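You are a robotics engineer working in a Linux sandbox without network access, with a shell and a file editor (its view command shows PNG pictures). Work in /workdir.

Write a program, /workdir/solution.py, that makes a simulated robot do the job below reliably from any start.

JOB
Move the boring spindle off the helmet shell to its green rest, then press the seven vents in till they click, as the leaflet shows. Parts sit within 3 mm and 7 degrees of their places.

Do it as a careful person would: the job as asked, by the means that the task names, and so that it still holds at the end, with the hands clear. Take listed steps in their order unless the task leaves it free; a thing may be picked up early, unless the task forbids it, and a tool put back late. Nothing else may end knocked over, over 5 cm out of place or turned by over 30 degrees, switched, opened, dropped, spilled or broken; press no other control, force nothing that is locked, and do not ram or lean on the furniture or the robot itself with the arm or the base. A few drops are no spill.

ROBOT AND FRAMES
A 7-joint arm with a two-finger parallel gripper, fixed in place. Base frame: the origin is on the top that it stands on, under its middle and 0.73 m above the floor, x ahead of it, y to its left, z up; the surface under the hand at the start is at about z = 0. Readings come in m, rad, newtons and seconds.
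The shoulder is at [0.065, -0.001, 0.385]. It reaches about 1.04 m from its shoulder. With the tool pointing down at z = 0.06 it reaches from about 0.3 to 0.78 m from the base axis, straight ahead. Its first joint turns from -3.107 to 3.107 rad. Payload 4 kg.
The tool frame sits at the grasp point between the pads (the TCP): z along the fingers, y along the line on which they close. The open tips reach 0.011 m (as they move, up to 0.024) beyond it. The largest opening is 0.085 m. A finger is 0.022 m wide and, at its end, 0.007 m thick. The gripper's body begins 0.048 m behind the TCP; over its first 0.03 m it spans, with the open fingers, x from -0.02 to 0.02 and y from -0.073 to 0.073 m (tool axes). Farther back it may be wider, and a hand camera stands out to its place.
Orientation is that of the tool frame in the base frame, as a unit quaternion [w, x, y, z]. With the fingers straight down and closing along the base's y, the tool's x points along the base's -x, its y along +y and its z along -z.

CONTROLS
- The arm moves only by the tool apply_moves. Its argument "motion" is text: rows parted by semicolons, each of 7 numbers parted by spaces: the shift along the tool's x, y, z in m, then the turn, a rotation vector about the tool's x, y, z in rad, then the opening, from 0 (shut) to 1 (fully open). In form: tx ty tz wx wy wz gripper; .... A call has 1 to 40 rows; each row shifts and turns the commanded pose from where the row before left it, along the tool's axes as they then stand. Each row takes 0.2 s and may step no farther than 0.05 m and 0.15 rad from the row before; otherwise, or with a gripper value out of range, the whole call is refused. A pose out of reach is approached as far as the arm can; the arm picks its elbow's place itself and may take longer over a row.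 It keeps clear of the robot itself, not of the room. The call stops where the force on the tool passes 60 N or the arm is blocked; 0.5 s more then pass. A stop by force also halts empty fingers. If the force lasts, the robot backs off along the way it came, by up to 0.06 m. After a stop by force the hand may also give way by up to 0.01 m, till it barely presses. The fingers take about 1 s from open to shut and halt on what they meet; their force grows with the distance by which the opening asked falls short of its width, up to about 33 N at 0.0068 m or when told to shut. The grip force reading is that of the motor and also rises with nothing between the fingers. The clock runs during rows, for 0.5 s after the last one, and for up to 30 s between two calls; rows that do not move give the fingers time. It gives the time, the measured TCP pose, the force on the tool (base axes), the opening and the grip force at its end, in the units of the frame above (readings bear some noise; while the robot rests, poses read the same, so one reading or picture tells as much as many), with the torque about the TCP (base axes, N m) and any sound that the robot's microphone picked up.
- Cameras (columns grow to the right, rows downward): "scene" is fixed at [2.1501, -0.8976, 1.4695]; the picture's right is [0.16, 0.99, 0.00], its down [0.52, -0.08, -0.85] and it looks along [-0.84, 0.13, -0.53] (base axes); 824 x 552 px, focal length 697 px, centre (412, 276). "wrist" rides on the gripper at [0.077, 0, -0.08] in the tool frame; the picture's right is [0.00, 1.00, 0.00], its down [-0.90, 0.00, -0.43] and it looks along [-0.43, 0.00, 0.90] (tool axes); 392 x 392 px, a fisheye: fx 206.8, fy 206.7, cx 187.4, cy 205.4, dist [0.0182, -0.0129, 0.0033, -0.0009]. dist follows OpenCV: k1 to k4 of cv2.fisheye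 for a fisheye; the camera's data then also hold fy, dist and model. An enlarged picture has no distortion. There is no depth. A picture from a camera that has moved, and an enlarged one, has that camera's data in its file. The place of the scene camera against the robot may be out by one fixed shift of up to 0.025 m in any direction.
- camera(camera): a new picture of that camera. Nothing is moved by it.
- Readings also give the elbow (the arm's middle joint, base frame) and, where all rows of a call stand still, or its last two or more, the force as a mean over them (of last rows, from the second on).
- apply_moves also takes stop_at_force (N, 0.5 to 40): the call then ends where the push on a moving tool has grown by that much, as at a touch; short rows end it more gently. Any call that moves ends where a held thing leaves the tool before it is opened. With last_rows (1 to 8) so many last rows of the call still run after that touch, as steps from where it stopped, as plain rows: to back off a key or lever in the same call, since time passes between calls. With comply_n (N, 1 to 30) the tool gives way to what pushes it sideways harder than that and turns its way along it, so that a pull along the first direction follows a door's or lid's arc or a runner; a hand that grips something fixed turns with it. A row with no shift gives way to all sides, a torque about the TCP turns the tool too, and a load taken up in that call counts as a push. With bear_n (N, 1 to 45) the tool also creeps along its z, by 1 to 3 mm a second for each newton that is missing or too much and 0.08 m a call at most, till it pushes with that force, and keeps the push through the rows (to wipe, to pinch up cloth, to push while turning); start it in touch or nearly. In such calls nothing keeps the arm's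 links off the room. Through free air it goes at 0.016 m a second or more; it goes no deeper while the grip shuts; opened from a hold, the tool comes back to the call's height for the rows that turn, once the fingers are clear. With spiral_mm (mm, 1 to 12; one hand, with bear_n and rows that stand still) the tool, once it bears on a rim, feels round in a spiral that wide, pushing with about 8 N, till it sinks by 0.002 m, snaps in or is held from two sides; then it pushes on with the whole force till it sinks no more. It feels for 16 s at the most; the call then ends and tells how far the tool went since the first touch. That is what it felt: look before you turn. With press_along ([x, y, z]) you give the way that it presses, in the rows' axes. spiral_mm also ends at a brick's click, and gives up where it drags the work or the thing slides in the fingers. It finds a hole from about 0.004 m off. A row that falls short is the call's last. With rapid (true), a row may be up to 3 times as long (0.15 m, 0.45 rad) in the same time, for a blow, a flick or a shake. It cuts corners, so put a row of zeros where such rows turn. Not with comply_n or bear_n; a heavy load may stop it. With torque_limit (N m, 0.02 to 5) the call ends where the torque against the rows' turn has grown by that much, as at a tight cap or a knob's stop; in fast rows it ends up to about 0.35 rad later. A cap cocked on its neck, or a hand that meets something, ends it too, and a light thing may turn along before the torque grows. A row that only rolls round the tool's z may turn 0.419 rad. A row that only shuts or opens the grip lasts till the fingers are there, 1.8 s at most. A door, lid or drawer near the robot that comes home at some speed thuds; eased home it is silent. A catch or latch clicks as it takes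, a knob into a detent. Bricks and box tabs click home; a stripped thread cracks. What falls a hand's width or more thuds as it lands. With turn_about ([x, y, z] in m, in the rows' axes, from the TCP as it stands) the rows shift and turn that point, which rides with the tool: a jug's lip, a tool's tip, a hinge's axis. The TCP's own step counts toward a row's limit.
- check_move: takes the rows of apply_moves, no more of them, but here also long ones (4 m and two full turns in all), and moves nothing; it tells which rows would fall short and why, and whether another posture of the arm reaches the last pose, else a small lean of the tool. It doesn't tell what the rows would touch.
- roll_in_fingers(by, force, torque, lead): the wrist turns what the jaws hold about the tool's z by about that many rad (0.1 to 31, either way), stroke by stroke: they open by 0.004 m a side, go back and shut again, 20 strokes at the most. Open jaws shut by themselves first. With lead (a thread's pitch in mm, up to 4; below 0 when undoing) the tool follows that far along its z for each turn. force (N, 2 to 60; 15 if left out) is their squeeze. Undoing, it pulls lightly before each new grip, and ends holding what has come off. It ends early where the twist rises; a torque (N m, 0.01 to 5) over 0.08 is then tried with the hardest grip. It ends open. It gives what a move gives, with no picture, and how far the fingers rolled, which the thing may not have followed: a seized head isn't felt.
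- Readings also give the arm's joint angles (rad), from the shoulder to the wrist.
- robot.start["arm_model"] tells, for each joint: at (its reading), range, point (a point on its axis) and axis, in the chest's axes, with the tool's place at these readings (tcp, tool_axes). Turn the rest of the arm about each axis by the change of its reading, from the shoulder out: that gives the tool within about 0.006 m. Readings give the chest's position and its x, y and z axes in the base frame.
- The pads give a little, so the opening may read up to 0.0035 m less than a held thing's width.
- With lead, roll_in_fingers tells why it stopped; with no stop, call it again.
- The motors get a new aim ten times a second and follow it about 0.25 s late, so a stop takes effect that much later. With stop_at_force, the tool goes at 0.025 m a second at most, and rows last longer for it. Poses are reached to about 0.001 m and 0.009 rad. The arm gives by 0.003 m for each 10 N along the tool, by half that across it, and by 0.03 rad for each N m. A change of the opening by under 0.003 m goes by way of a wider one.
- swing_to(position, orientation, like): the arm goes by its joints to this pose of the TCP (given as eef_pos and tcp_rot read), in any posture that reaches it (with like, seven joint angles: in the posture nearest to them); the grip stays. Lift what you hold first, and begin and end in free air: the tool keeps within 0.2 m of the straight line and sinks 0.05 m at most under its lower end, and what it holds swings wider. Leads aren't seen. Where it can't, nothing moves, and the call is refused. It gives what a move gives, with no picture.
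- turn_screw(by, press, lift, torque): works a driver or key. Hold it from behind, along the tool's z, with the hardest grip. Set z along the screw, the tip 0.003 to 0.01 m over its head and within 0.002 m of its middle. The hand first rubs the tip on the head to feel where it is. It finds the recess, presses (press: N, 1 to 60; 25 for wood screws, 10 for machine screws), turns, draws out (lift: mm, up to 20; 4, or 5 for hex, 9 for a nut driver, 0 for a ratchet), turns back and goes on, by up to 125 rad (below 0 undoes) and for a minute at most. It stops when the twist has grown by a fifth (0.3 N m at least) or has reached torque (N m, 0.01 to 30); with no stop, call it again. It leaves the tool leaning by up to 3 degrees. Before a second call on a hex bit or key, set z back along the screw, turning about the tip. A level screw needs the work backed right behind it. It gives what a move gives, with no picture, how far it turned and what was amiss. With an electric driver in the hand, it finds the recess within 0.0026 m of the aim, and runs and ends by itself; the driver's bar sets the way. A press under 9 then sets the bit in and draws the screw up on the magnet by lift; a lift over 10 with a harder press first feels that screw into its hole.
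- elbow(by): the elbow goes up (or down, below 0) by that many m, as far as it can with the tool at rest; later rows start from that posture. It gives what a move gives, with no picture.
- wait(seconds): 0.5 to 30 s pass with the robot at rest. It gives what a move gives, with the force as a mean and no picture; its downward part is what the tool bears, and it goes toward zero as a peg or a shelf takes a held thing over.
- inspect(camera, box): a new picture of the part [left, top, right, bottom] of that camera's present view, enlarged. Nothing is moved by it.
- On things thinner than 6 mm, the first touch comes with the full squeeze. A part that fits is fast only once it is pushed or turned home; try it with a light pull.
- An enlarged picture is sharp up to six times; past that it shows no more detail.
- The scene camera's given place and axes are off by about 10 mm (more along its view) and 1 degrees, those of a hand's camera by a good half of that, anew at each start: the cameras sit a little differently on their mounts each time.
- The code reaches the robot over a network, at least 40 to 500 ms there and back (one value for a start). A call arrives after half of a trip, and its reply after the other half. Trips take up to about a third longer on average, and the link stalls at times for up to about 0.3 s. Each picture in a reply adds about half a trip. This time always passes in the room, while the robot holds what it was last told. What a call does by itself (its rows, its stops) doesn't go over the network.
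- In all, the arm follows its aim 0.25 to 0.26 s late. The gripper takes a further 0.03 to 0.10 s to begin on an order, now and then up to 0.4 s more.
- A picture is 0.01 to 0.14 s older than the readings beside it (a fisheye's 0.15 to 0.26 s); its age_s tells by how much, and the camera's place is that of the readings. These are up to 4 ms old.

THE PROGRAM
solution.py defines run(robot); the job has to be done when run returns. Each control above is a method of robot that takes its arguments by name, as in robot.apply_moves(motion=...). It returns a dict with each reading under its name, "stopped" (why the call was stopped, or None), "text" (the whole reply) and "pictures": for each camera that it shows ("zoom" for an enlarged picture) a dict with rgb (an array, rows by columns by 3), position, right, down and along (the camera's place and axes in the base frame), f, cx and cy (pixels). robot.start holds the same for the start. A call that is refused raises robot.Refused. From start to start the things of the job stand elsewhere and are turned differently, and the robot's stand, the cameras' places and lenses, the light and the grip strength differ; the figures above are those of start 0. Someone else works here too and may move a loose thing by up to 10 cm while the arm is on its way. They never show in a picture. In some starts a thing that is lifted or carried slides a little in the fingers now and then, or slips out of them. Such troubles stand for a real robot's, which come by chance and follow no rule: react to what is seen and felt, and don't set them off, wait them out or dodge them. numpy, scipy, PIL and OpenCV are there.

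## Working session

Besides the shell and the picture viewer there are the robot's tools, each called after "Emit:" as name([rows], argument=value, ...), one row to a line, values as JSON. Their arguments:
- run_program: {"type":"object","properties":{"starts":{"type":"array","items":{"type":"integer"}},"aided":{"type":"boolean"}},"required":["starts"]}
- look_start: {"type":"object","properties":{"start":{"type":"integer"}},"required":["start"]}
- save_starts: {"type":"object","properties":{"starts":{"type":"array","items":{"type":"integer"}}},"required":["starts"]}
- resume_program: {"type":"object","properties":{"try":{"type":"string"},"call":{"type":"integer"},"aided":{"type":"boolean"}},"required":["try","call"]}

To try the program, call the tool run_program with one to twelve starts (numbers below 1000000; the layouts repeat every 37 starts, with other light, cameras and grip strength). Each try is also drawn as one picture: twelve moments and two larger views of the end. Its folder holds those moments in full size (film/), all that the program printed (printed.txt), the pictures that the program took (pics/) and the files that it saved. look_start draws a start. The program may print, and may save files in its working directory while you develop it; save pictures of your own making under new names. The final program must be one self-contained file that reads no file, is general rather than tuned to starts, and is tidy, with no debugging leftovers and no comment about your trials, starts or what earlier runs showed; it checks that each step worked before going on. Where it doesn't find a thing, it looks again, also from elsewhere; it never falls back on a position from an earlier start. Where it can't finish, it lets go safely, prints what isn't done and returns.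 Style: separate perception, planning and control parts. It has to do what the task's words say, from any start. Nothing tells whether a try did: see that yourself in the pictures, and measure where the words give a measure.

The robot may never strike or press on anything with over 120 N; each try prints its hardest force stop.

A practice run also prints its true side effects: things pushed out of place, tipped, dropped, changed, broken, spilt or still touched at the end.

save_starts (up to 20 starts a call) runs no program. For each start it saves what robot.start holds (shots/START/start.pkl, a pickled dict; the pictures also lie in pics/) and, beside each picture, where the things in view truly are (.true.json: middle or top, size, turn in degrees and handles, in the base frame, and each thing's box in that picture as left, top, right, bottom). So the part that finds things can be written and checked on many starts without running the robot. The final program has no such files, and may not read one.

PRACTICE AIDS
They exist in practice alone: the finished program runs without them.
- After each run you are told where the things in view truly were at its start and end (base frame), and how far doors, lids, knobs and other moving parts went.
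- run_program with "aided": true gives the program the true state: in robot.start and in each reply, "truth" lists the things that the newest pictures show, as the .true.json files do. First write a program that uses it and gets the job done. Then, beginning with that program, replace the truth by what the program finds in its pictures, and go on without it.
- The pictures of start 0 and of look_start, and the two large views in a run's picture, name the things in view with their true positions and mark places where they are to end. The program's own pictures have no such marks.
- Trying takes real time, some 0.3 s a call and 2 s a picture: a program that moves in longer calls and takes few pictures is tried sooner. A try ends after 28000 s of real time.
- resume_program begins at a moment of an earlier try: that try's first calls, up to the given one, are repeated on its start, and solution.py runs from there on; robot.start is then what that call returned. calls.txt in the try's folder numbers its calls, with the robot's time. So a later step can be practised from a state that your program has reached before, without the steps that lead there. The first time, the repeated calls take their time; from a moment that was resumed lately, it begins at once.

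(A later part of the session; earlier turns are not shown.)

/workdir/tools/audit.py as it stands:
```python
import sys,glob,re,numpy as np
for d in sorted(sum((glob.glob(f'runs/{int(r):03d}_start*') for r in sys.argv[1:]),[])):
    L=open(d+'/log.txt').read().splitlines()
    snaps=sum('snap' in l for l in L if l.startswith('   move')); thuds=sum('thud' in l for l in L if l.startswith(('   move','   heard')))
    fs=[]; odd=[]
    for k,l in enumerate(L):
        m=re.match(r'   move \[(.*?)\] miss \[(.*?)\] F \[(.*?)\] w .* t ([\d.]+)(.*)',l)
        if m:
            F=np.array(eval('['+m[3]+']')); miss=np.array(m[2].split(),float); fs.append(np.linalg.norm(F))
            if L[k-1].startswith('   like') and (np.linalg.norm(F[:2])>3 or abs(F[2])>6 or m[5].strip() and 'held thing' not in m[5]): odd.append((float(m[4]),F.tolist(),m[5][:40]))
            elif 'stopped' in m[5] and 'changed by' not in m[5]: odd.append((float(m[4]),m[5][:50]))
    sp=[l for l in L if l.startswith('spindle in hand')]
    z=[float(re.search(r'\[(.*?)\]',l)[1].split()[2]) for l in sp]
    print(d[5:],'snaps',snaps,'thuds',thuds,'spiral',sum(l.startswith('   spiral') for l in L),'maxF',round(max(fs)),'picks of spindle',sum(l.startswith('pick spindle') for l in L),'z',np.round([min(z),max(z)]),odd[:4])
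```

```bash
cd /workdir; grep -v "^   like\|^   move\|tile" runs/028_start87/log.txt | sed -n 1,400p | cut -c1-230 | grep -n "SETBACK\|nudge\|pick\|SEAT\|saw yellow" | head -60; grep -n "heard\|thud\|snap" runs/028_start87/log.txt | cut -c1-260 | head
```

```text
9:pick spindle 0.32497986226097664 [0.    0.    0.112] [ 0.  0. -1.] 0.085
19:  saw yellow 0.85 [0.7713 0.2139 0.0205] [-0.0272  0.0004  0.9996] | true yel err [ 4.4 -3.1 -5. ] tilt 0 (mine 2) yaw -37.0
24:  saw yellow 0.88 [0.1203 0.256  0.0206] [-0.0122 -0.0222  0.9997] | true yel err [-0.6  0.1 -4.9] tilt 0 (mine 1) yaw 108.0
32:pick white [0.4576 0.1216 0.0257] [-0.0143  0.0298  0.9995] cost 1.6634617823215971 held [0.007  0.     0.0195] [-0.2061  0.     -0.9785] 0.042 J [ 0.0443 -0.1554  0.0257]
34:pick white [0.4579 0.1215 0.0256] [-0.0024 -0.0147  0.9999] cost 0.9687130414326858 held [ 0.009 -0.     0.019] [-0.1595  0.     -0.9872] 0.042 J [ 0.0446 -0.1554  0.0256]
37:SETBACK planted 0.04 [ 0.2827 -0.4888 -0.8253]
40:nudge 1.4545296172665692 [0.1527 0.0661 0.0356] [ 0.014  -0.0242 -0.008 ] [ 0.3592 -0.621  -0.6967]
44:SETBACK the white vent lies where it cannot be gripped
46:pick white [0.5738 0.3343 0.0356] [-0.0203 -0.0125  0.9997] cost 22.34871252796138 held [0.001 0.    0.019] [ 0.866 -0.    -0.5  ] 0.031 J [0.1603 0.0575 0.0356]
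49:pick white [0.5721 0.3348 0.0356] [ 0.0091 -0.0201  0.9998] cost 27.370844992208447 held [-0.    -0.     0.023] [ 0.8563 -0.0022 -0.5165] 0.031 J [0.1587 0.058  0.0356]
55:pick white [0.5633 0.1919 0.0365] [-0.  0.  1.] cost 1.104132486012122 held [-0.008   0.      0.0195] [ 0.342   0.     -0.9397] 0.042 J [ 0.15   -0.085   0.0365]
57:pick white [0.5637 0.1918 0.0356] [-0.0066  0.0079  0.9999] cost 0.9636781257333756 held [-0.008  -0.      0.0195] [ 0.3513  0.     -0.9362] 0.042 J [ 0.1503 -0.085   0.0356]
63:SEAT 0.61 white [ 0.2122 -0.7405  1.1233] proud 0.0011232939414313192 tilt 0.5916413396263283 [ 0.0002 -0.0007  0.1886] [-0.0103 -0.0001  0.9999]  snap | true whi err [ 0.4 -0.   0. ] tilt 0 (mine 0) yaw 151.0
65:pick yellow [0.7681 0.216  0.0257] [-0.0272  0.0004  0.9996] cost 1.2623735228828605 held [0.008  0.     0.0195] [-0.3172 -0.     -0.9484] 0.042 J [ 0.3547 -0.0607  0.0257]
66:  saw yellow 0.87 [0.7677 0.2164 0.0245] [-0.0231  0.0111  0.9997] | true yel err [ 0.8 -0.6 -1. ] tilt 0 (mine 1) yaw -37.0
67:pick yellow [0.7666 0.2168 0.0257] [-0.0231  0.0111  0.9997] cost 1.0705642520426868 held [ 0.007 -0.     0.02 ] [-0.4001 -0.     -0.9165] 0.042 J [ 0.3532 -0.0599  0.0257]
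70:SETBACK planted 0.046 [ 0.1936 -0.5304 -0.8253]
72:pick yellow [0.1221 0.2558 0.0257] [-0.0122 -0.0222  0.9997] cost 1.3630941247806763 held [ 0.008 -0.     0.02 ] [-0.5218  0.     -0.8531] 0.042 J [-0.2913 -0.0214  0.0257]
73:  saw yellow 0.88 [0.1201 0.2551 0.0239] [0.0073 0.0106 0.9999] | true yel err [-0.9 -0.9 -1.6] tilt 0 (mine 1) yaw 108.0
74:pick yellow [0.1213 0.257  0.0256] [0.0073 0.0106 0.9999] cost 0.9994968917719103 held [0.008 0.    0.02 ] [-0.4892  0.     -0.8722] 0.042 J [-0.2921 -0.0202  0.0256]
80:SEAT 0.6 yellow [-0.5411  0.4422 -0.4195] proud -0.0003045352897907275 tilt 0.4128832562902945 [-0.0576 -0.033   0.172 ] [-0.3645 -0.3022  0.8808]  snap | true yel err [ 1.  -0.1  0.5] tilt 29 (mine 29) yaw 80.0
85:  saw yellow 0.93 [0.5583 0.3444 0.0264] [-0.0249  0.0127  0.9996] | true yel err [  0.4   0.4 -10.1] tilt 0 (mine 2) yaw 170.0
86:  saw yellow 0.93 [0.5583 0.3444 0.0265] [-0.0263  0.0104  0.9996] | true yel err [  0.4   0.4 -10. ] tilt 0 (mine 2) yaw 170.0
87:  saw yellow 0.69 [0.5575 0.347  0.0299] [ 0.1204 -0.4364  0.8916] | true yel err [-1.   4.9 -6.1] tilt 0 (mine 27) yaw 170.0
89:nudge 2.381738875583149 [0.1451 0.0673 0.0357] [-0.     0.028 -0.008] [-0.2459  0.6739 -0.6967]
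91:  saw yellow 0.92 [0.555  0.3634 0.034 ] [-0.0228  0.0008  0.9997] | true yel err [ 2.1 -0.6 -2.5] tilt 0 (mine 1) yaw 168.0
92:  saw yellow 0.92 [0.5551 0.3634 0.0339] [-0.0225 -0.0016  0.9997] | true yel err [ 2.2 -0.6 -2.6] tilt 0 (mine 1) yaw 168.0
93:  saw yellow 0.55 [0.5497 0.3636 0.0414] [ 0.3461 -0.1218  0.9303] | true yel err [-4.9  0.1  5.2] tilt 0 (mine 22) yaw 168.0
95:SETBACK the yellow vent lies where it cannot be gripped
97:nudge 2.9376505472069274 [0.1406 0.0865 0.0356] [-0.     0.028 -0.008] [ 0.3592 -0.621  -0.6967]
99:  saw yellow 0.84 [0.5553 0.3996 0.035 ] [-0.0165 -0.0142  0.9998] | true yel err [ 1.3 -0.4 -1.5] tilt 0 (mine 1) yaw 168.0
101:SETBACK the yellow vent lies where it cannot be gripped
103:pick yellow [0.5549 0.3995 0.0356] [-0.0165 -0.0142  0.9998] cost 2.0723375452408597 held [0.008 0.    0.02 ] [-0.5049 -0.     -0.8632] 0.042 J [0.1414 0.1227 0.0356]
104:  saw yellow 0.91 [0.5542 0.3984 0.0353] [-0.0095  0.0214  0.9997] | true yel err [ 0.2 -1.7 -1.2] tilt 0 (mine 1) yaw 168.0
105:  saw yellow 0.47 [0.5603 0.3804 0.0217] [-0.0188  0.1031  0.9945] | true yel err [  6.3 -20.  -14.7] tilt 0 (mine 6) yaw 168.0
106:pick yellow [0.554  0.3988 0.0356] [-0.0095  0.0214  0.9997] cost 1.6197915063740886 held [ 0.008 -0.     0.02 ] [-0.4796  0.     -0.8775] 0.042 J [0.1405 0.122  0.0356]
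109:SETBACK planted 0.046 [-0.2459  0.6739 -0.6967]
139:  saw yellow 0.32 [0.4703 0.2397 0.1879] [-0.3483  0.3726 -0.8601] | true whi err [ 58.9 -39.    8.8] tilt 0 (mine 149) yaw 151.0
164:   move [0.4127 0.2767 0.1994] miss [ 0.     -0.4     8.5775] F [-2.1, -4.5, 14.5] w 0.0241 q [0.504, 0.761, -0.072, 1.466, -0.131, 1.223, 2.712] t 315.1   snap
165:pushed 0.0005774817968112467  snap
170:SEAT 0.61 white [ 0.2122 -0.7405  1.1233] proud 0.0011232939414313192 tilt 0.5916413396263283 [ 0.0002 -0.0007  0.1886] [-0.0103 -0.0001  0.9999]  snap | true whi err [ 0.4 -0.   0. ] tilt 0 (mine 0) yaw 151.0
222:   move [0.3539 0.2416 0.1865] miss [-3.0429 -2.2298  6.0951] F [-9.2, -6.8, 11.7] w 0.0239 q [0.668, 0.496, -0.014, 2.011, -0.002, 0.665, 0.01] t 394.4   snap
223:pushed -0.0008457159857294637  snap
228:SEAT 0.6 yellow [-0.5411  0.4422 -0.4195] proud -0.0003045352897907275 tilt 0.4128832562902945 [-0.0576 -0.033   0.172 ] [-0.3645 -0.3022  0.8808]  snap | true yel err [ 1.  -0.1  0.5] tilt 29 (mine 29) yaw 80.0
321:   heard while waiting : thud
```

View /workdir/runs/028_start87/film.png

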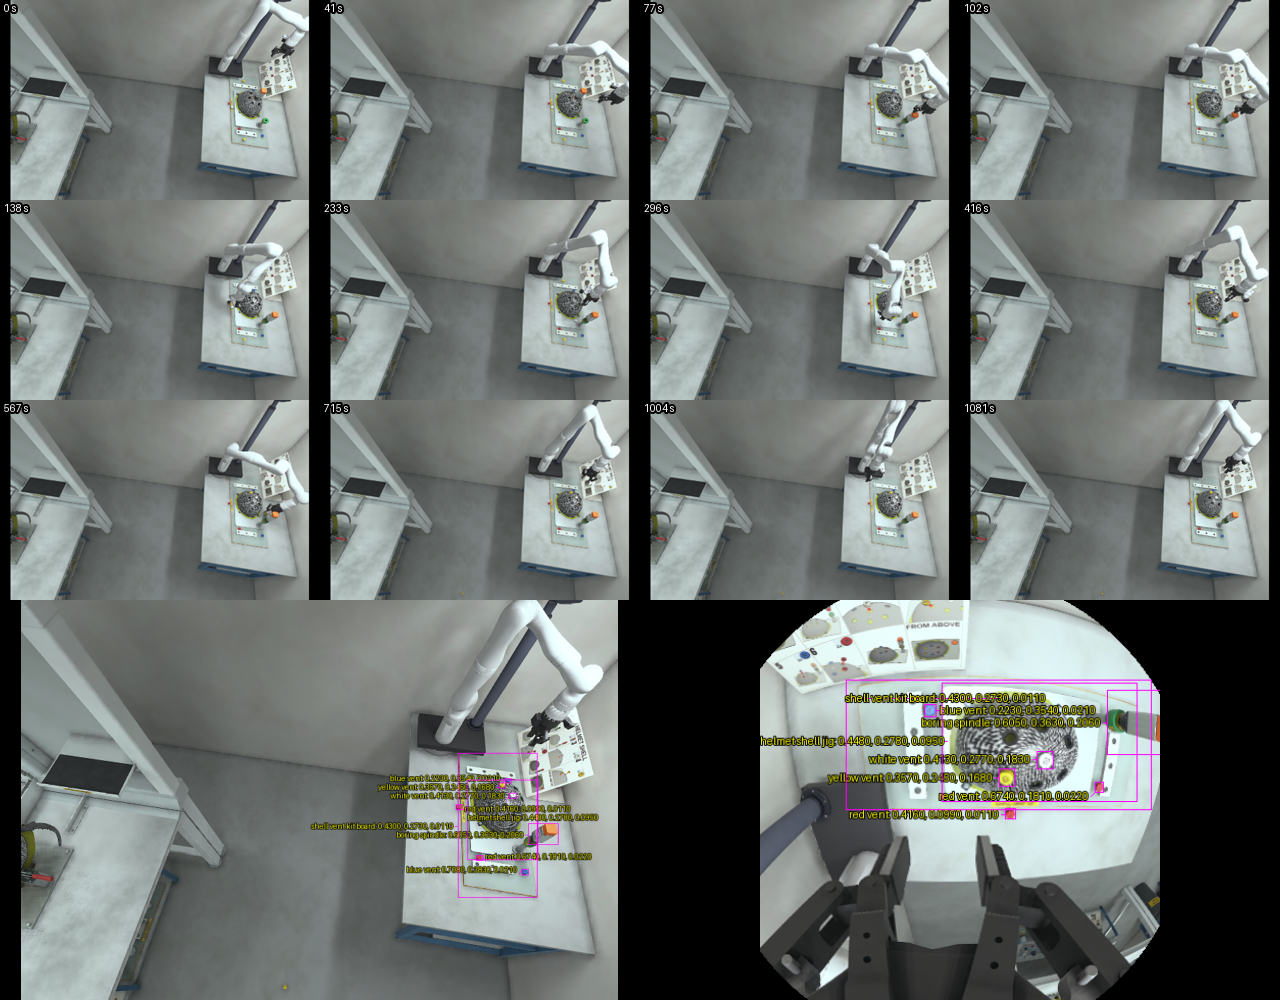

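```bash
cd /workdir; sed -n 303,326p runs/028_start87/log.txt | cut -c1-220; grep -v "^   like\|^   move\|tile" runs/028_start91/log.txt | grep "SETBACK\|nudge\|SEAT" | cut -c1-160; python tools/audit.py 028
```

```text
   move [0.5491 0.4099 0.0836] miss [0.8131 1.1298 0.3457] F [0.6, 0.5, -0.8] w 0.024 q [0.911, 1.346, -0.002, 0.642, 0.466, 1.435, 0.948] t 559.4 
in hand 0.85 [ 0.009  -0.0004  0.0197] [-0.4913  0.0074 -0.8709] expected [ 0.008 -0.     0.02 ] [-0.4796  0.     -0.8775] | true yel err [ 0.  -0.5  0.6] tilt 0 (mine 1) yaw 168.0
  route 5 [[0.14, 0.12, 0.06], [0.09, 0.13, 0.07], [0.07, 0.14, 0.24], [0.08, 0.09, 0.32], [0.25, 0.08, 0.33], [0.25, 0.08, 0.08]]
   like [ 0.8639  1.2729 -0.1634  0.764   0.4718  1.4318  1.0774] off 0.006425174492417113
   move [0.5016 0.4166 0.0879] miss [-0.1546 -0.0998  0.0359] F [0.2, 0.1, 0.3] w 0.024 q [0.866, 1.276, -0.157, 0.761, 0.469, 1.429, 1.082] t 567.2 
   like [ 0.6938  1.0956 -0.4845  0.5807  0.4406  1.7959  1.5113] off 0.02850919098571353
   move [0.4842 0.4245 0.264 ] miss [-0.0174  0.1022  0.419 ] F [-0.5, 0.7, -0.1] w 0.024 q [0.702, 1.107, -0.456, 0.565, 0.417, 1.794, 1.525] t 569.3 
   like [ 0.1443  0.9885 -1.0191  0.887   0.3572  1.6309  2.0246] off 0.032028314871070496
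   move [0.502  0.3616 0.3384] miss [0.3739 0.1551 0.148 ] F [-0.8, 0.3, -0.4] w 0.024 q [0.168, 1.009, -0.993, 0.855, 0.353, 1.634, 2.039] t 571.9 
   like [-0.0072  1.3075 -1.5     0.448   0.5943  1.6429  2.6617] off 0.09299999999999997
   move [0.6673 0.3395 0.3431] miss [-0.3397 -0.0233 -0.5423] F [0.2, 0.2, 0.4] w 0.024 q [0.019, 1.311, -1.407, 0.428, 0.52, 1.62, 2.69] t 574.5 
   like [-0.079   1.6643 -1.5     0.6288  0.7633  1.3431  2.822 ] off 0.06499999999999995
   move [0.6673 0.3395 0.0931] miss [ 0.6603  0.0767 -0.6423] F [-0.4, -0.6, 0.1] w 0.024 q [-0.051, 1.669, -1.435, 0.597, 0.7, 1.318, 2.85] t 576.3 
   move [0.6551 0.3732 0.0583] miss [ 0.6278 -1.028  -0.907 ] F [0.3, -1.1, 0.3] w 0.024 q [-0.003, 1.714, -1.415, 0.6, 0.702, 1.246, 2.85] t 579.2 
   move [0.6551 0.3732 0.0583] miss [ 0.4278 -0.228  -0.507 ] F [-0.4, -0.2, 0.3] w 0.0357 q [-0.002, 1.714, -1.415, 0.599, 0.702, 1.246, 2.848] t 580.3 
   move [0.6673 0.3395 0.0931] miss [ 0.5603 -0.8233 -0.2423] F [-0.4, -0.1, -0.7] w 0.0357 q [-0.052, 1.662, -1.417, 0.602, 0.681, 1.312, 2.854] t 582.1 
   move [0.6673 0.3395 0.0931] miss [ 0.3603 -0.5233 -0.4423] F [0.1, 0.4, 0.3] w 0.0416 q [-0.052, 1.663, -1.417, 0.6, 0.681, 1.314, 2.854] t 583.1 
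SETBACK planted 0.046 [-0.2459  0.6739 -0.6967]
   heard while waiting : thud
  tile [0.6079 0.3182 0.0316] 29 of 992
  route 3 None
   like [ 0.0651  1.4096 -1.4192  0.3075  0.5745  1.63    2.7825] off 0.02101491299935887
   move [0.6897 0.3492 0.271 ] miss [-0.0317  0.3549  0.0933] F [0.5, 0.3, 0.3] w 0.0416 q [0.082, 1.428, -1.417, 0.3, 0.581, 1.609, 2.787] t 589.5 
   like [ 0.0188  1.1148 -0.7697  0.6864  0.2015  1.3552  2.0937] off 0.02335943614275171
SETBACK planted 0.046 [ 0.3695 -0.5277 -0.7648]
SEAT 0.61 white [ 1.1842 -0.0999  0.763 ] proud 0.0007630198820082756 tilt 0.60868388947862 [ 0.0012 -0.0001  0.1883] [-0.0084  0.0066  0.9999]  snap | true whi
SETBACK planted 0.046 [-0.4493  0.6417 -0.6216]
SEAT 0.64 yellow [ 0.2562  0.1492 -0.2447] proud -0.0003548743799583874 tilt 1.1668352868199288 [-0.0565 -0.0336  0.1722] [-0.3519 -0.2999  0.8867]  snap | true
SETBACK planted 0.04 [-0.5073  0.5072 -0.6967]
SEAT 0.6 yellow [ 0.2235  1.0589 -0.1486] proud 0.00011242678488204918 tilt 0.33002996544455176 [-0.0543  0.0324  0.1728] [-0.3666  0.3124  0.8764]  snap | true
SETBACK planted 0.046 [ 0.4555 -0.4555 -0.7648]
SEAT 0.57 blue [ 0.14   -0.0287 -0.2808] proud -0.00021603004374983858 tilt 0.9220620472121058 [ 0.0002 -0.0528  0.172 ] [ 0.0116 -0.553   0.8331]  snap | true 
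SEAT 0.42 blue [0.7218 1.3071 0.6071] proud 0.0012159602618590777 tilt 0.589691917704829 [0.0007 0.0566 0.1727] [-0.0092  0.5352  0.8447]  snap | true blu err [
SEAT 0.5 red [0.8501 0.1534 0.2593] proud 0.0004944070402088695 tilt 0.28567280643394405 [ 0.052  -0.0306  0.1728] [ 0.3796 -0.3315  0.8637]  snap | true red er
SEAT 0.58 red [0.7155 0.6584 0.668 ] proud 0.0010536772393541344 tilt 0.5544991315528391 [0.0573 0.0329 0.1735] [0.4013 0.2699 0.8753]  snap | true red err [-0.
028_start87 snaps 2 thuds 1 spiral 0 maxF 16 picks of spindle 1 z [112. 113.] []
028_start91 snaps 7 thuds 0 spiral 0 maxF 15 picks of spindle 1 z [111. 112.] []
```

```bash
cd /workdir; python tools/build.py final; python -c "import solution"; grep -n "dbg\|truth\|log(\|keep(\|open(\|pickle\|true_" solution.py; python -m pyflakes solution.py 2>/dev/null; cat src/10_cam.py src/11_calib.py
```

```text
2317 lines
350:        misfit = abs(np.log(pixels * picture.pixel_size(place) / width))
416:    rgb = np.log(picture.plane(disc.centre, a, b, np.arange(-n - m, n + m + 1) * step) + 20)
538:        image = cv2.GaussianBlur(np.log(patch.rgb + 30), (0, 0), blur)
1594:    return vantages(world, now, eyes[useful], circle(8), -2 * np.log(gains[useful, None]))
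# ======================================================================================
# Perception
# ======================================================================================


class Picture:
    """An image with its camera. `mount` is the camera's error: a shift and a turn."""

    def __init__(self, data, mount=np.zeros(6)):
        self.data = data
        self.rgb = np.asarray(data["rgb"], np.float32)
        axes = Rotation.from_matrix(np.c_[data["right"], data["down"], data["along"]])
        self.given = Frame(np.array(data["position"], float), axes.as_matrix())
        self.camera = Frame(self.given.out(mount[:3]), self.given.R @ turn(mount[3:]))
        self.focal = np.array([data["f"], data.get("fy", data["f"])])
        self.middle = np.array([data["cx"], data["cy"]]) - 0.5
        self.fisheye = data.get("model") == "fisheye"

    def _stretch(self, theta):
        return np.polyval(np.r_[self.data["dist"][::-1], 1], theta ** 2)

    def project(self, points):
        v = self.camera.local(points)
        if not self.fisheye:
            return v[..., :2] / np.maximum(v[..., 2:], 1e-6) * self.focal + self.middle
        theta = np.arctan2(norm(v[..., :2]), v[..., 2])
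        radius = theta * self._stretch(theta)
        return unit(v[..., :2]) * radius[..., None] * self.focal + self.middle

    def rays(self, pixels):
        xy = (np.asarray(pixels, float) - self.middle) / self.focal
        if not self.fisheye:
            return unit(np.concatenate([xy, np.ones_like(xy[..., :1])], -1)) @ self.camera.R.T
        theta = norm(xy)
        for _ in range(6):
            theta = norm(xy) / self._stretch(theta)
        theta = theta[..., None]
        return np.concatenate([unit(xy) * np.sin(theta), np.cos(theta)], -1) @ self.camera.R.T

    def on_plane(self, pixels, height):
        rays = self.rays(pixels)
        return self.camera.p + rays * (height - self.camera.p[2]) / rays[..., 2:]

    def pixel_size(self, points):
        return norm(points - self.camera.p) / self.focal[0]

    def shows(self, points, radius):
        """Whether things of that radius at the points lie wholly within the picture."""
        pixels, border = self.project(points), (radius / self.pixel_size(points))[..., None]
        size = np.array(self.rgb.shape[1::-1])
        return np.all((pixels > border) & (pixels < size - border), -1)

    def colours(self, points):
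        """The colours seen at an (n, m, 3) array of points."""
        pixels = self.project(points).astype(np.float32)
        return cv2.remap(self.rgb, pixels, None, cv2.INTER_LINEAR, borderMode=cv2.BORDER_REPLICATE)

    def balanced(self, rgb):
        """Colours without the cast that the picture's grey things have."""
        samples = self.rgb[::6, ::6].reshape(-1, 3)
        top = samples.max(1)
        grey = (top > 40) & (top < 250) & (samples.min(1) > 0.68 * top)
        greys = np.r_[samples[grey], [(1, 1, 1)]]
        cast = np.median(greys / greys.max(1, keepdims=True), 0)
        return np.minimum(rgb / cast, 255).astype(np.float32)

    def plane(self, centre, a, b, offsets):
        """The picture as painted on the plane through the centre; a runs along its rows."""
        return self.colours(centre + offsets[None, :, None] * a + offsets[:, None, None] * b)

    def patch(self, point, step, half):
        """A pinhole picture aimed at the point, with `step` m to a pixel there."""
        along = unit(point - self.camera.p)
        right = unit(np.cross(self.camera.R[:, 1], along))
        down = np.cross(along, right)
        fine = max(1, round(step / self.pixel_size(point)))
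        size = 2 * int(half / step)
        offsets = (np.arange(size * fine) + 0.5 - size * fine / 2) * step / fine
        rgb = cv2.resize(self.plane(point, right, down, offsets), (size, size),
                         interpolation=cv2.INTER_AREA)
        return Picture(dict(rgb=rgb, position=self.camera.p, right=right, down=down, along=along,
                            f=norm(point - self.camera.p) / step, cx=size / 2, cy=size / 2))


def sample(image, pixels):
    return map_coordinates(image, [pixels[..., 1], pixels[..., 0]], order=1, mode="nearest")


HUES = {"red": (-16, 12), "orange": (10, 40), "yellow": (36, 72),
        "green": (110, 170), "blue": (185, 250)}


def has_colour(rgb, name):
    """Which of the balanced colours are of that name. Glare pales them and turns orange yellow."""
    hue, saturation, value = np.moveaxis(cv2.cvtColor(rgb / 255, cv2.COLOR_RGB2HSV), -1, 0)
    glare = value > 0.97
    coloured = saturation > np.where(glare, 0.12, 0.25)
    if name == "white":
        return ~coloured & (value > 0.15)
    low, high = HUES[name]
    if name == "orange":
        high = np.where(glare & (saturation < 0.36), 63, high)
    return coloured & (value > 0.12) & ((hue - low) % 360 < high - low)


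def blobs(picture, colour):
    """The patches of a colour: a picture of their numbers, their widths and their middles."""
    mask = binary_fill_holes(has_colour(picture.balanced(picture.rgb), colour)).astype(np.uint8)
    mask = cv2.morphologyEx(mask, cv2.MORPH_OPEN, np.ones((3, 3), np.uint8))
    _, numbers, stats, middles = cv2.connectedComponentsWithStats(mask)
    return numbers - 1, np.sqrt(stats[1:, cv2.CC_STAT_AREA]), middles[1:]


def sightings(picture, colour, width, low, high):
    """Where there may be a thing of that colour and width, between two heights: (place, misfit)."""
    found = []
    for pixels, middle in zip(*blobs(picture, colour)[1:]):
        ray = picture.rays(middle)
        height = picture.camera.p[2] + ray[2] * picture.focal[0] * width / pixels
        place = picture.on_plane(middle, np.clip(height, low, high))
        misfit = abs(np.log(pixels * picture.pixel_size(place) / width))
        if ray[2] < -0.1 and misfit < 0.6:
            found.append((place, misfit))
    return found


def find_jig(picture):
    """The jig's frame, roughly, from the spindle's orange cap and the green rest; or None."""
    cap_height, rest_height = COLLARS[0].centre[2] + CAP_MIDDLE, REST_TOP[2] - REST_DEPTH / 3
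    best, least = None, np.inf
    for cap, cap_misfit in sightings(picture, "orange", SPINDLE_WIDTH, cap_height, cap_height):
        for rest, rest_misfit in sightings(picture, "green", 0.04, rest_height, rest_height):
            span = (rest - cap)[:2]
            stretch = abs(norm(span) - norm(REST_TOP[:2]))
            misfit = cap_misfit + rest_misfit + stretch / 0.03
            if stretch < 0.035 and misfit < least:
                yaw = np.arctan2(span[1], span[0]) - np.arctan2(REST_TOP[1], REST_TOP[0])
                best, least = level_frame(cap[0], cap[1], yaw), misfit
    return best


# The round marks that the camera is calibrated on, in groups that are fixed to each other:
# (marks, their radius, how far the group may stand from its drawn place).
MARKS = [([collar], COLLAR_RADIUS, 0.0007) for collar in COLLARS[1:]]
MARKS += [([Part(hole, UP) for hole in holes], RACK_HOLE_RADIUS, 0.002) for holes in RACKS]
MARKS += [([Part(REST_TOP, UP, "green")], REST_RADIUS, 0.002)]


@dataclass
class Survey:
    """What is known of the fixed things: the jig's frame, the camera's mounting error, and how
    far each group of marks stands from its drawn place."""
    jig: Frame
    mount: np.ndarray
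    offsets: np.ndarray

    def numbers(self):
        yaw = np.arctan2(self.jig.R[1, 0], self.jig.R[0, 0])
        return np.r_[self.jig.p[:2], yaw, self.mount, self.offsets.ravel()]

    @staticmethod
    def from_numbers(x):
        return Survey(level_frame(*x[:3]), x[3:9], x[9:].reshape(-1, 2))

    def discs(self):
        """The marks in the base frame, with their radii."""
        return [(mark.shifted(offset @ across(mark.axis)).out_of(self.jig), radius)
                for (marks, radius, _), offset in zip(MARKS, self.offsets) for mark in marks]

    def collars(self):
        return [COLLARS[0].out_of(self.jig)] + [disc for disc, _ in self.discs()[:len(COLLARS) - 1]]

    def seat(self, number):
        """Where the vent of that number is to sit."""
        collar = self.collars()[number]
        return collar.shifted(collar.axis * HEAD_HALF)

    def rest(self):
        return self.discs()[-1][0].centre


def sight_disc(picture, disc, radius, reach):
    """The pixel of the middle of a dark or green disc that is within `reach` of its place."""
    step, band = 0.0004, np.clip(reach / 5, 0.001, 0.003)
    a, b = across(disc.axis)
    n, m = int(reach / step), int((radius + 2 * band) / step)
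    rgb = np.log(picture.plane(disc.centre, a, b, np.arange(-n - m, n + m + 1) * step) + 20)
    shade = rgb[..., 0] - rgb[..., 1] if disc.colour == "green" else rgb.mean(-1)
    offsets = np.arange(-m, m + 1) * step
    beyond = (np.hypot(*np.meshgrid(offsets, offsets)) - radius) / band
    kernel = beyond * np.exp(-beyond ** 2)
    kernel /= np.where(kernel > 0, kernel[kernel > 0].sum(), -kernel[kernel < 0].sum())
    contrast = cv2.matchTemplate(shade, kernel.astype(np.float32), cv2.TM_CCORR)
    _, top, _, (u, v) = cv2.minMaxLoc(contrast)
    if top < 0.12 or not (0 < u < 2 * n and 0 < v < 2 * n):
        return None
    du, dv = ((high - low) / (2 * (2 * top - low - high) + 1e-9) for low, high in
              (contrast[v, [u - 1, u + 1]], contrast[[v - 1, v + 1], u]))
    return picture.project(disc.centre + step * ((u - n + du) * a + (v - n + dv) * b))


def adjust(survey, views, reach, tolerance, before, spread):
    """Sight the discs in the views (picture data, which discs are unhidden in it) and fit the
    survey to them, within about `spread` of the one before. Returns it and the misses."""
    seen = []
    for data, unhidden in views:
        picture = Picture(data, survey.mount)
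        for index, (disc, radius) in enumerate(survey.discs()):
            facing = angle(disc.axis, picture.camera.p - disc.centre) < 0.85
            if unhidden[index] and facing and picture.shows(disc.centre, radius + 0.004):
                pixel = sight_disc(picture, disc, radius, reach)
                if pixel is not None:
                    seen.append((index, picture.given.p, picture.given.R,
                                 picture.rays(pixel) @ picture.camera.R))
    if len(seen) < 2:
        return survey, np.full(1, np.inf)
    index, eyes, axes, rays = (np.array(column) for column in zip(*seen))

    def misses(x):
        guess = Survey.from_numbers(x)
        points = np.array([disc.centre for disc, _ in guess.discs()])[index]
        ahead = np.einsum("ni,nij->nj", points - eyes, axes) - guess.mount[:3]
        return np.cross(ahead @ turn(guess.mount[3:]), rays)

    def strain(x):
        return np.r_[np.arctan(misses(x).ravel() / tolerance),
                     0.3 * wrap(x - before.numbers()) / spread]

    fit = least_squares(strain, survey.numbers(), x_scale=0.01)
    return Survey.from_numbers(fit.x), norm(misses(fit.x))


# How far a survey's numbers may be out: at first, and when only the jig may have been nudged.
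UNKNOWN = np.r_[[1] * 3, [0.008] * 3, [0.015] * 3, np.repeat([play for _, _, play in MARKS], 2)]
NUDGED = np.r_[0.02, 0.02, 0.03, UNKNOWN[3:] / 300]
# The collars stand proud, which biases the fitted mount; this offsets that near the hand.
CLOSE_UP = np.array([0, -0.0012, 0, -0.003, 0, 0])


def calibrate(before, views, spread):
    survey = before
    for reach, tolerance in ((0.024, 0.004), (0.010, 0.0015), (0.004, 0.0005), (0.003, 0.0004)):
        survey, misses = adjust(survey, views, reach, tolerance, before, spread)
    return survey, misses
```

```bash
cd /workdir; cat src/13_spindle.py; grep -n "#" solution.py | grep -v "=====" | cut -c1-140
```

```text
def spindle_rings():
    """Points on the spindle's rings in its own frame, ring by ring: their outward directions,
    and the normals of the faces under and over them."""
    corner = np.linspace(0, np.pi / 2, 7)
    turns = np.concatenate([k * np.pi / 2 + np.r_[corner, [np.pi / 2] * 7] for k in range(4)])
    out = np.c_[np.cos(turns), np.sin(turns), 0 * turns]
    quarter = np.c_[np.r_[[1] * 7, np.linspace(1, -1, 9)[1:-1]], np.ones(14), np.zeros(14)]
    core = np.concatenate([quarter @ turn(UP * k * np.pi / 2).T for k in range(4)])
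    half, radius, height = SPINDLE_PROFILE.T[..., None, None]
    points = core * (half - radius) + out * radius + UP * height
    line = np.r_[[(0, -SPINDLE_BIT)], SPINDLE_PROFILE[:, ::2], [(0, SPINDLE_TOP)]]
    widening, rise = unit(np.diff(line, axis=0)).T[..., None, None]
    faces = out * rise - UP * widening
    return points, np.broadcast_to(out, points.shape), faces[:-1], faces[1:]


RING_POINTS, RING_OUT, RING_UNDER, RING_OVER = spindle_rings()
RING_LENGTHS = norm(np.roll(RING_POINTS, 1, 1) - np.roll(RING_POINTS, -1, 1)) / 2


def spindle_distance(local):
    """About how far points in the spindle's own frame are from it."""
    half, radius = (np.interp(local[..., 2], SPINDLE_PROFILE[:, 2], column)
                    for column in SPINDLE_PROFILE.T[:2])
    aside = norm(np.maximum(np.abs(local[..., :2]) - (half - radius)[..., None], 0)) - radius
    return np.maximum(aside, np.maximum(local[..., 2] - SPINDLE_TOP, -SPINDLE_BIT - local[..., 2]))


@dataclass(eq=False)
class Spindle(Frame):
    """The spindle's frame: the foot of its flange, with z towards the cap."""
    score: float = 0.0

    @property
    def centre(self):
        return self.out(SPINDLE_BALANCE * UP)

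    @property
    def cap(self):
        return self.out(CAP_MIDDLE * UP)

    def moved(self, change):
        R = turn(change[3:]) @ self.R
        return replace(self, p=self.centre + change[:3] - SPINDLE_BALANCE * R[:, 2], R=R)

    def edges(self, eye):
        """Points, tangents and weights of the edges that are seen from the eye."""
        eye = self.local(eye)
        sight = unit(eye - RING_POINTS)
        under, over = dot(sight, RING_UNDER) > 0.03, dot(sight, RING_OVER) > 0.03
        clearness = np.where(under & over, 0.15, 1.0)
        clearness[[-4, -3]] = 1
        seen = under | over
        points, tangents = [RING_POINTS[seen]], [np.cross(UP, RING_OUT[seen])]
        weights = [(clearness * RING_LENGTHS)[seen]]
        for low, high in zip(RING_POINTS, RING_POINTS[1:]):
            length = high[0, 2] - low[0, 2]
            if length > 0.003:
                bearings = np.cross(unit((low - eye) * [1, 1, 0]), unit(eye * [1, 1, 0]))[:, 2]
                count = int(length / 0.003)
                for k in (bearings.argmin(), bearings.argmax()):
                    points.append(np.linspace(low[k], high[k], count + 2)[1:-1])
                    tangents.append(np.tile(UP, (count, 1)))
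                    weights.append(np.full(count, 0.003))
        points, tangents, weights = map(np.concatenate, (points, tangents, weights))
        lengths = np.geomspace(0.001, 0.15, 24)[:, None]
        rays = points[:, None] + unit(eye - points)[:, None] * lengths
        seen = spindle_distance(rays).min(1) > -0.0003
        return self.out(points[seen]), tangents[seen] @ self.R.T, weights[seen]


def find_cap(picture, near, jig):
    """The likeliest place on the table, rather near the given one, of the orange cap; or None."""
    found = [(misfit + 2 * norm(place - near), place)
             for place, misfit in sightings(picture, "orange", 0.041, 0.02, 0.33)
             if misfit < 0.4 and np.all(np.abs(jig.local(place)[:2]) < (0.6, 0.4))
             and angle(place - picture.camera.p, picture.camera.R[:, 2]) < 0.8]
    return min(found, key=lambda pair: pair[0])[1] if found else None


COMPASS = spokes(UP, 16)[:, :2]
SPINDLE_TURNS = np.concatenate([axes_along(axis) @ turn_about(UP, circle(6) / 4)
                                for axis in directions(12)])


class CapView:
    """A picture of the spindle near a point: its edges, and the outline of its orange cap."""

    def __init__(self, picture, point):
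        self.patch = picture.patch(point, 0.0005, 0.17)
        self.edges = EdgeMap(self.patch, 1.0, 0.8)
        numbers, widths, middles = blobs(self.patch, "orange")
        self.shows_cap = len(widths) > 0 and widths.max() > 20
        if self.shows_cap:
            k = np.argmax(widths - 0.2 * norm(middles - self.patch.middle))
            self.extents = (np.argwhere(numbers == k)[:, ::-1] @ COMPASS.T).max(0) + 0.5
            self.ray = self.patch.rays(middles[k])

    def misses(self, cap, R):
        """By how many pixels a cap at that place, turned so, would reach past the one seen,
        towards each point of the compass."""
        points = RING_POINTS[-3:].reshape(-1, 3) - CAP_MIDDLE * UP
        sight = np.einsum("...i,...ij->...j", self.patch.camera.p - cap, R)[..., None, :] - points
        facing = [dot(sight, faces[-3:].reshape(-1, 3)) > 0 for faces in (RING_UNDER, RING_OVER)]
        points = cap[..., None, :] + np.any(facing, 0)[..., None] * points @ np.swapaxes(R, -1, -2)
        return (self.patch.project(points) @ COMPASS.T).max(-2) - self.extents

    def misfit(self, cap, R):
        return np.minimum(np.abs(self.misses(cap, R)), 20).mean(-1) / 25 if self.shows_cap else 0.0


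def settle_spindle(views, rivals, doubt=lambda spindle: 0):
    """The one of the rivals that fits the views best after settling, less the doubt about it."""
    def merit(spindle):
        misfit = np.mean([view.misfit(spindle.cap, spindle.R) for view in views])
        return spindle.score - misfit - doubt(spindle)

    return max((settle([view.edges for view in views], rival, [12, 9, 6, 4, 3, 2, 2],
                       np.diag([0.001] * 3 + [0.02] * 3)) for rival in rivals), key=merit)


def meeting_point(eyes, rays):
    """The point nearest to all the rays."""
    flatten = np.eye(3) - rays[:, :, None] * rays[:, None]
    return np.linalg.lstsq(flatten.sum(0), np.einsum("nij,nj->i", flatten, eyes), rcond=None)[0]


def fit_spindle(views):
    """The spindle in any posture, from two or more views of its cap. The cap's outlines give
    the candidates, and the edges of the whole choose among them."""
    def misses(cap, R):
        return np.stack([view.misses(cap, R) for view in views], -2)

    def under(cap, R):
        return Spindle(cap - CAP_MIDDLE * R[:, 2], R)

    cap = meeting_point(np.array([view.patch.camera.p for view in views]),
                        np.array([view.ray for view in views]))
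    unshifted = misses(cap, SPINDLE_TURNS) @ (np.eye(16) - COMPASS @ COMPASS.T / 8)
    rivals = []
    for R in SPINDLE_TURNS[np.argsort(np.abs(unshifted).sum((1, 2)))[:60]]:
        if len(rivals) < 6 and all(angle(R[:, 2], other.R[:, 2]) > 0.4 for other in rivals):
            x = least_squares(lambda x: misses(cap + x[:3], turn(x[3:]) @ R).ravel(), np.zeros(6),
                              loss="soft_l1", x_scale=[0.001] * 3 + [0.05] * 3, max_nfev=20).x
            rivals.append(under(cap + x[:3], turn(x[3:]) @ R))
    best = settle_spindle(views, rivals)
    swung = turn(0.2 * spokes(best.R[:, 2], 6)) @ best.R
    return settle_spindle(views, [best] + [under(best.cap, R) for R in swung])


def spindle_in_hand(picture, tool, held):
    """How the spindle sits in the fingers (tool frame), having slid or swung from `held`.
    A swing needs good evidence, as the cap alone fits well to a spindle that is seen end-on."""
    def doubt(spindle):
        axis = spindle.R[:, 2]
        return 0.5 * angle(axis, expected.R[:, 2]) + abs(axis @ tool.R[:, 1])

    expected = held.out_of(tool)
    view = CapView(picture, expected.out(0.11 * UP))
    near = settle_spindle([view], [expected])
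    if near.score > SURE and norm(near.p - expected.p) < 0.004:
        return near.within(tool)
    swings = steps(-0.8, 0.8, 0.08)
    swing, x, z = grid(swings, steps(-0.03, 0.03, 0.003), steps(-0.009, 0.036, 0.003)).T
    swung = turn_about(EY, swing)
    places, turns = tool.out(swung @ held.p + np.c_[x, 0 * x, z]), tool.R @ swung @ held.R
    coarse = EdgeMap(view.patch, 1.5, 4.0)
    points, _, _, doubled, weights = coarse.outline(expected)
    pixels = view.patch.project(places[:, None] + expected.local(points) @ np.swapaxes(turns, 1, 2))
    merit = sum(sample(coarse.direction[..., k], pixels) * doubled[:, k] for k in (0, 1)) @ weights
    merit -= 0.3 * view.misfit(places + CAP_MIDDLE * turns[..., 2], turns)
    best = [max(same, key=merit.__getitem__) for same in np.split(np.arange(len(x)), len(swings))]
    best.sort(key=lambda k: (abs(swing[k]) > 0.2, -merit[k]))
    rivals = [near] + [Spindle(places[k], turns[k]) for k in best[:8]]
    return settle_spindle([view], rivals, doubt).within(tool)


19:# Geometry
144:# Drawings
147:# A vent's outline as (radius, height over the middle of its head), from stem to top.
160:# The jig's frame lies under the crown hole, with x towards the rest and y towards the leaflet.
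161:# The collars are listed in the leaflet's order, each with the colour of its vent.
175:# The rest's cup and its leg, as upright cylinders (x, y, radius, from z, to z).
178:# The shell: a flat brim, an upright wall with these radii all round, and a dome on that.
184:# Board, jig plate and racks as (x from, x to, y from, y to, top).
188:# Convex bodies as faces (outward normal, offset): the leaflet on its stand and the two walls.
192:# The spindle's outline as (half width, corner radius, height over the foot of its flange): bit,
193:# pilot, flange, neck and nose are round; collar, body and cap are square.
202:# The robot: its links, its joint ranges, and the stand as a box and as upright cylinders.
203:# The first joint's range ends at the stand's mast, as the arm cannot get round to its far side.
231:# Perception
371:# The round marks that the camera is calibrated on, in groups that are fixed to each other:
372:# (marks, their radius, how far the group may stand from its drawn place).
462:# How far a survey's numbers may be out: at first, and when only the jig may have been nudged.
465:# The collars stand proud, which biases the fitted mount; this offsets that near the hand.
889:# Planning
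1382:# Openings for going round a vent and for letting one go; how far over its seat a vent is lined up.
1387:# What a grip costs after which the vent can only be stood up, laid on its side, or moved.
1598:# Control
1737:# The job
1837:    # ---- finding the jig ----
1901:    # ---- the spindle ----
2038:    # ---- finding vents ----
2096:    # ---- handling vents ----
```

```bash
cd /workdir; cp solution.py final_029.py; cp -r src src_bak_029; md5sum solution.py
```

```text
8c3595096e8df2be75f2f3b2ee003ad1  solution.py
```

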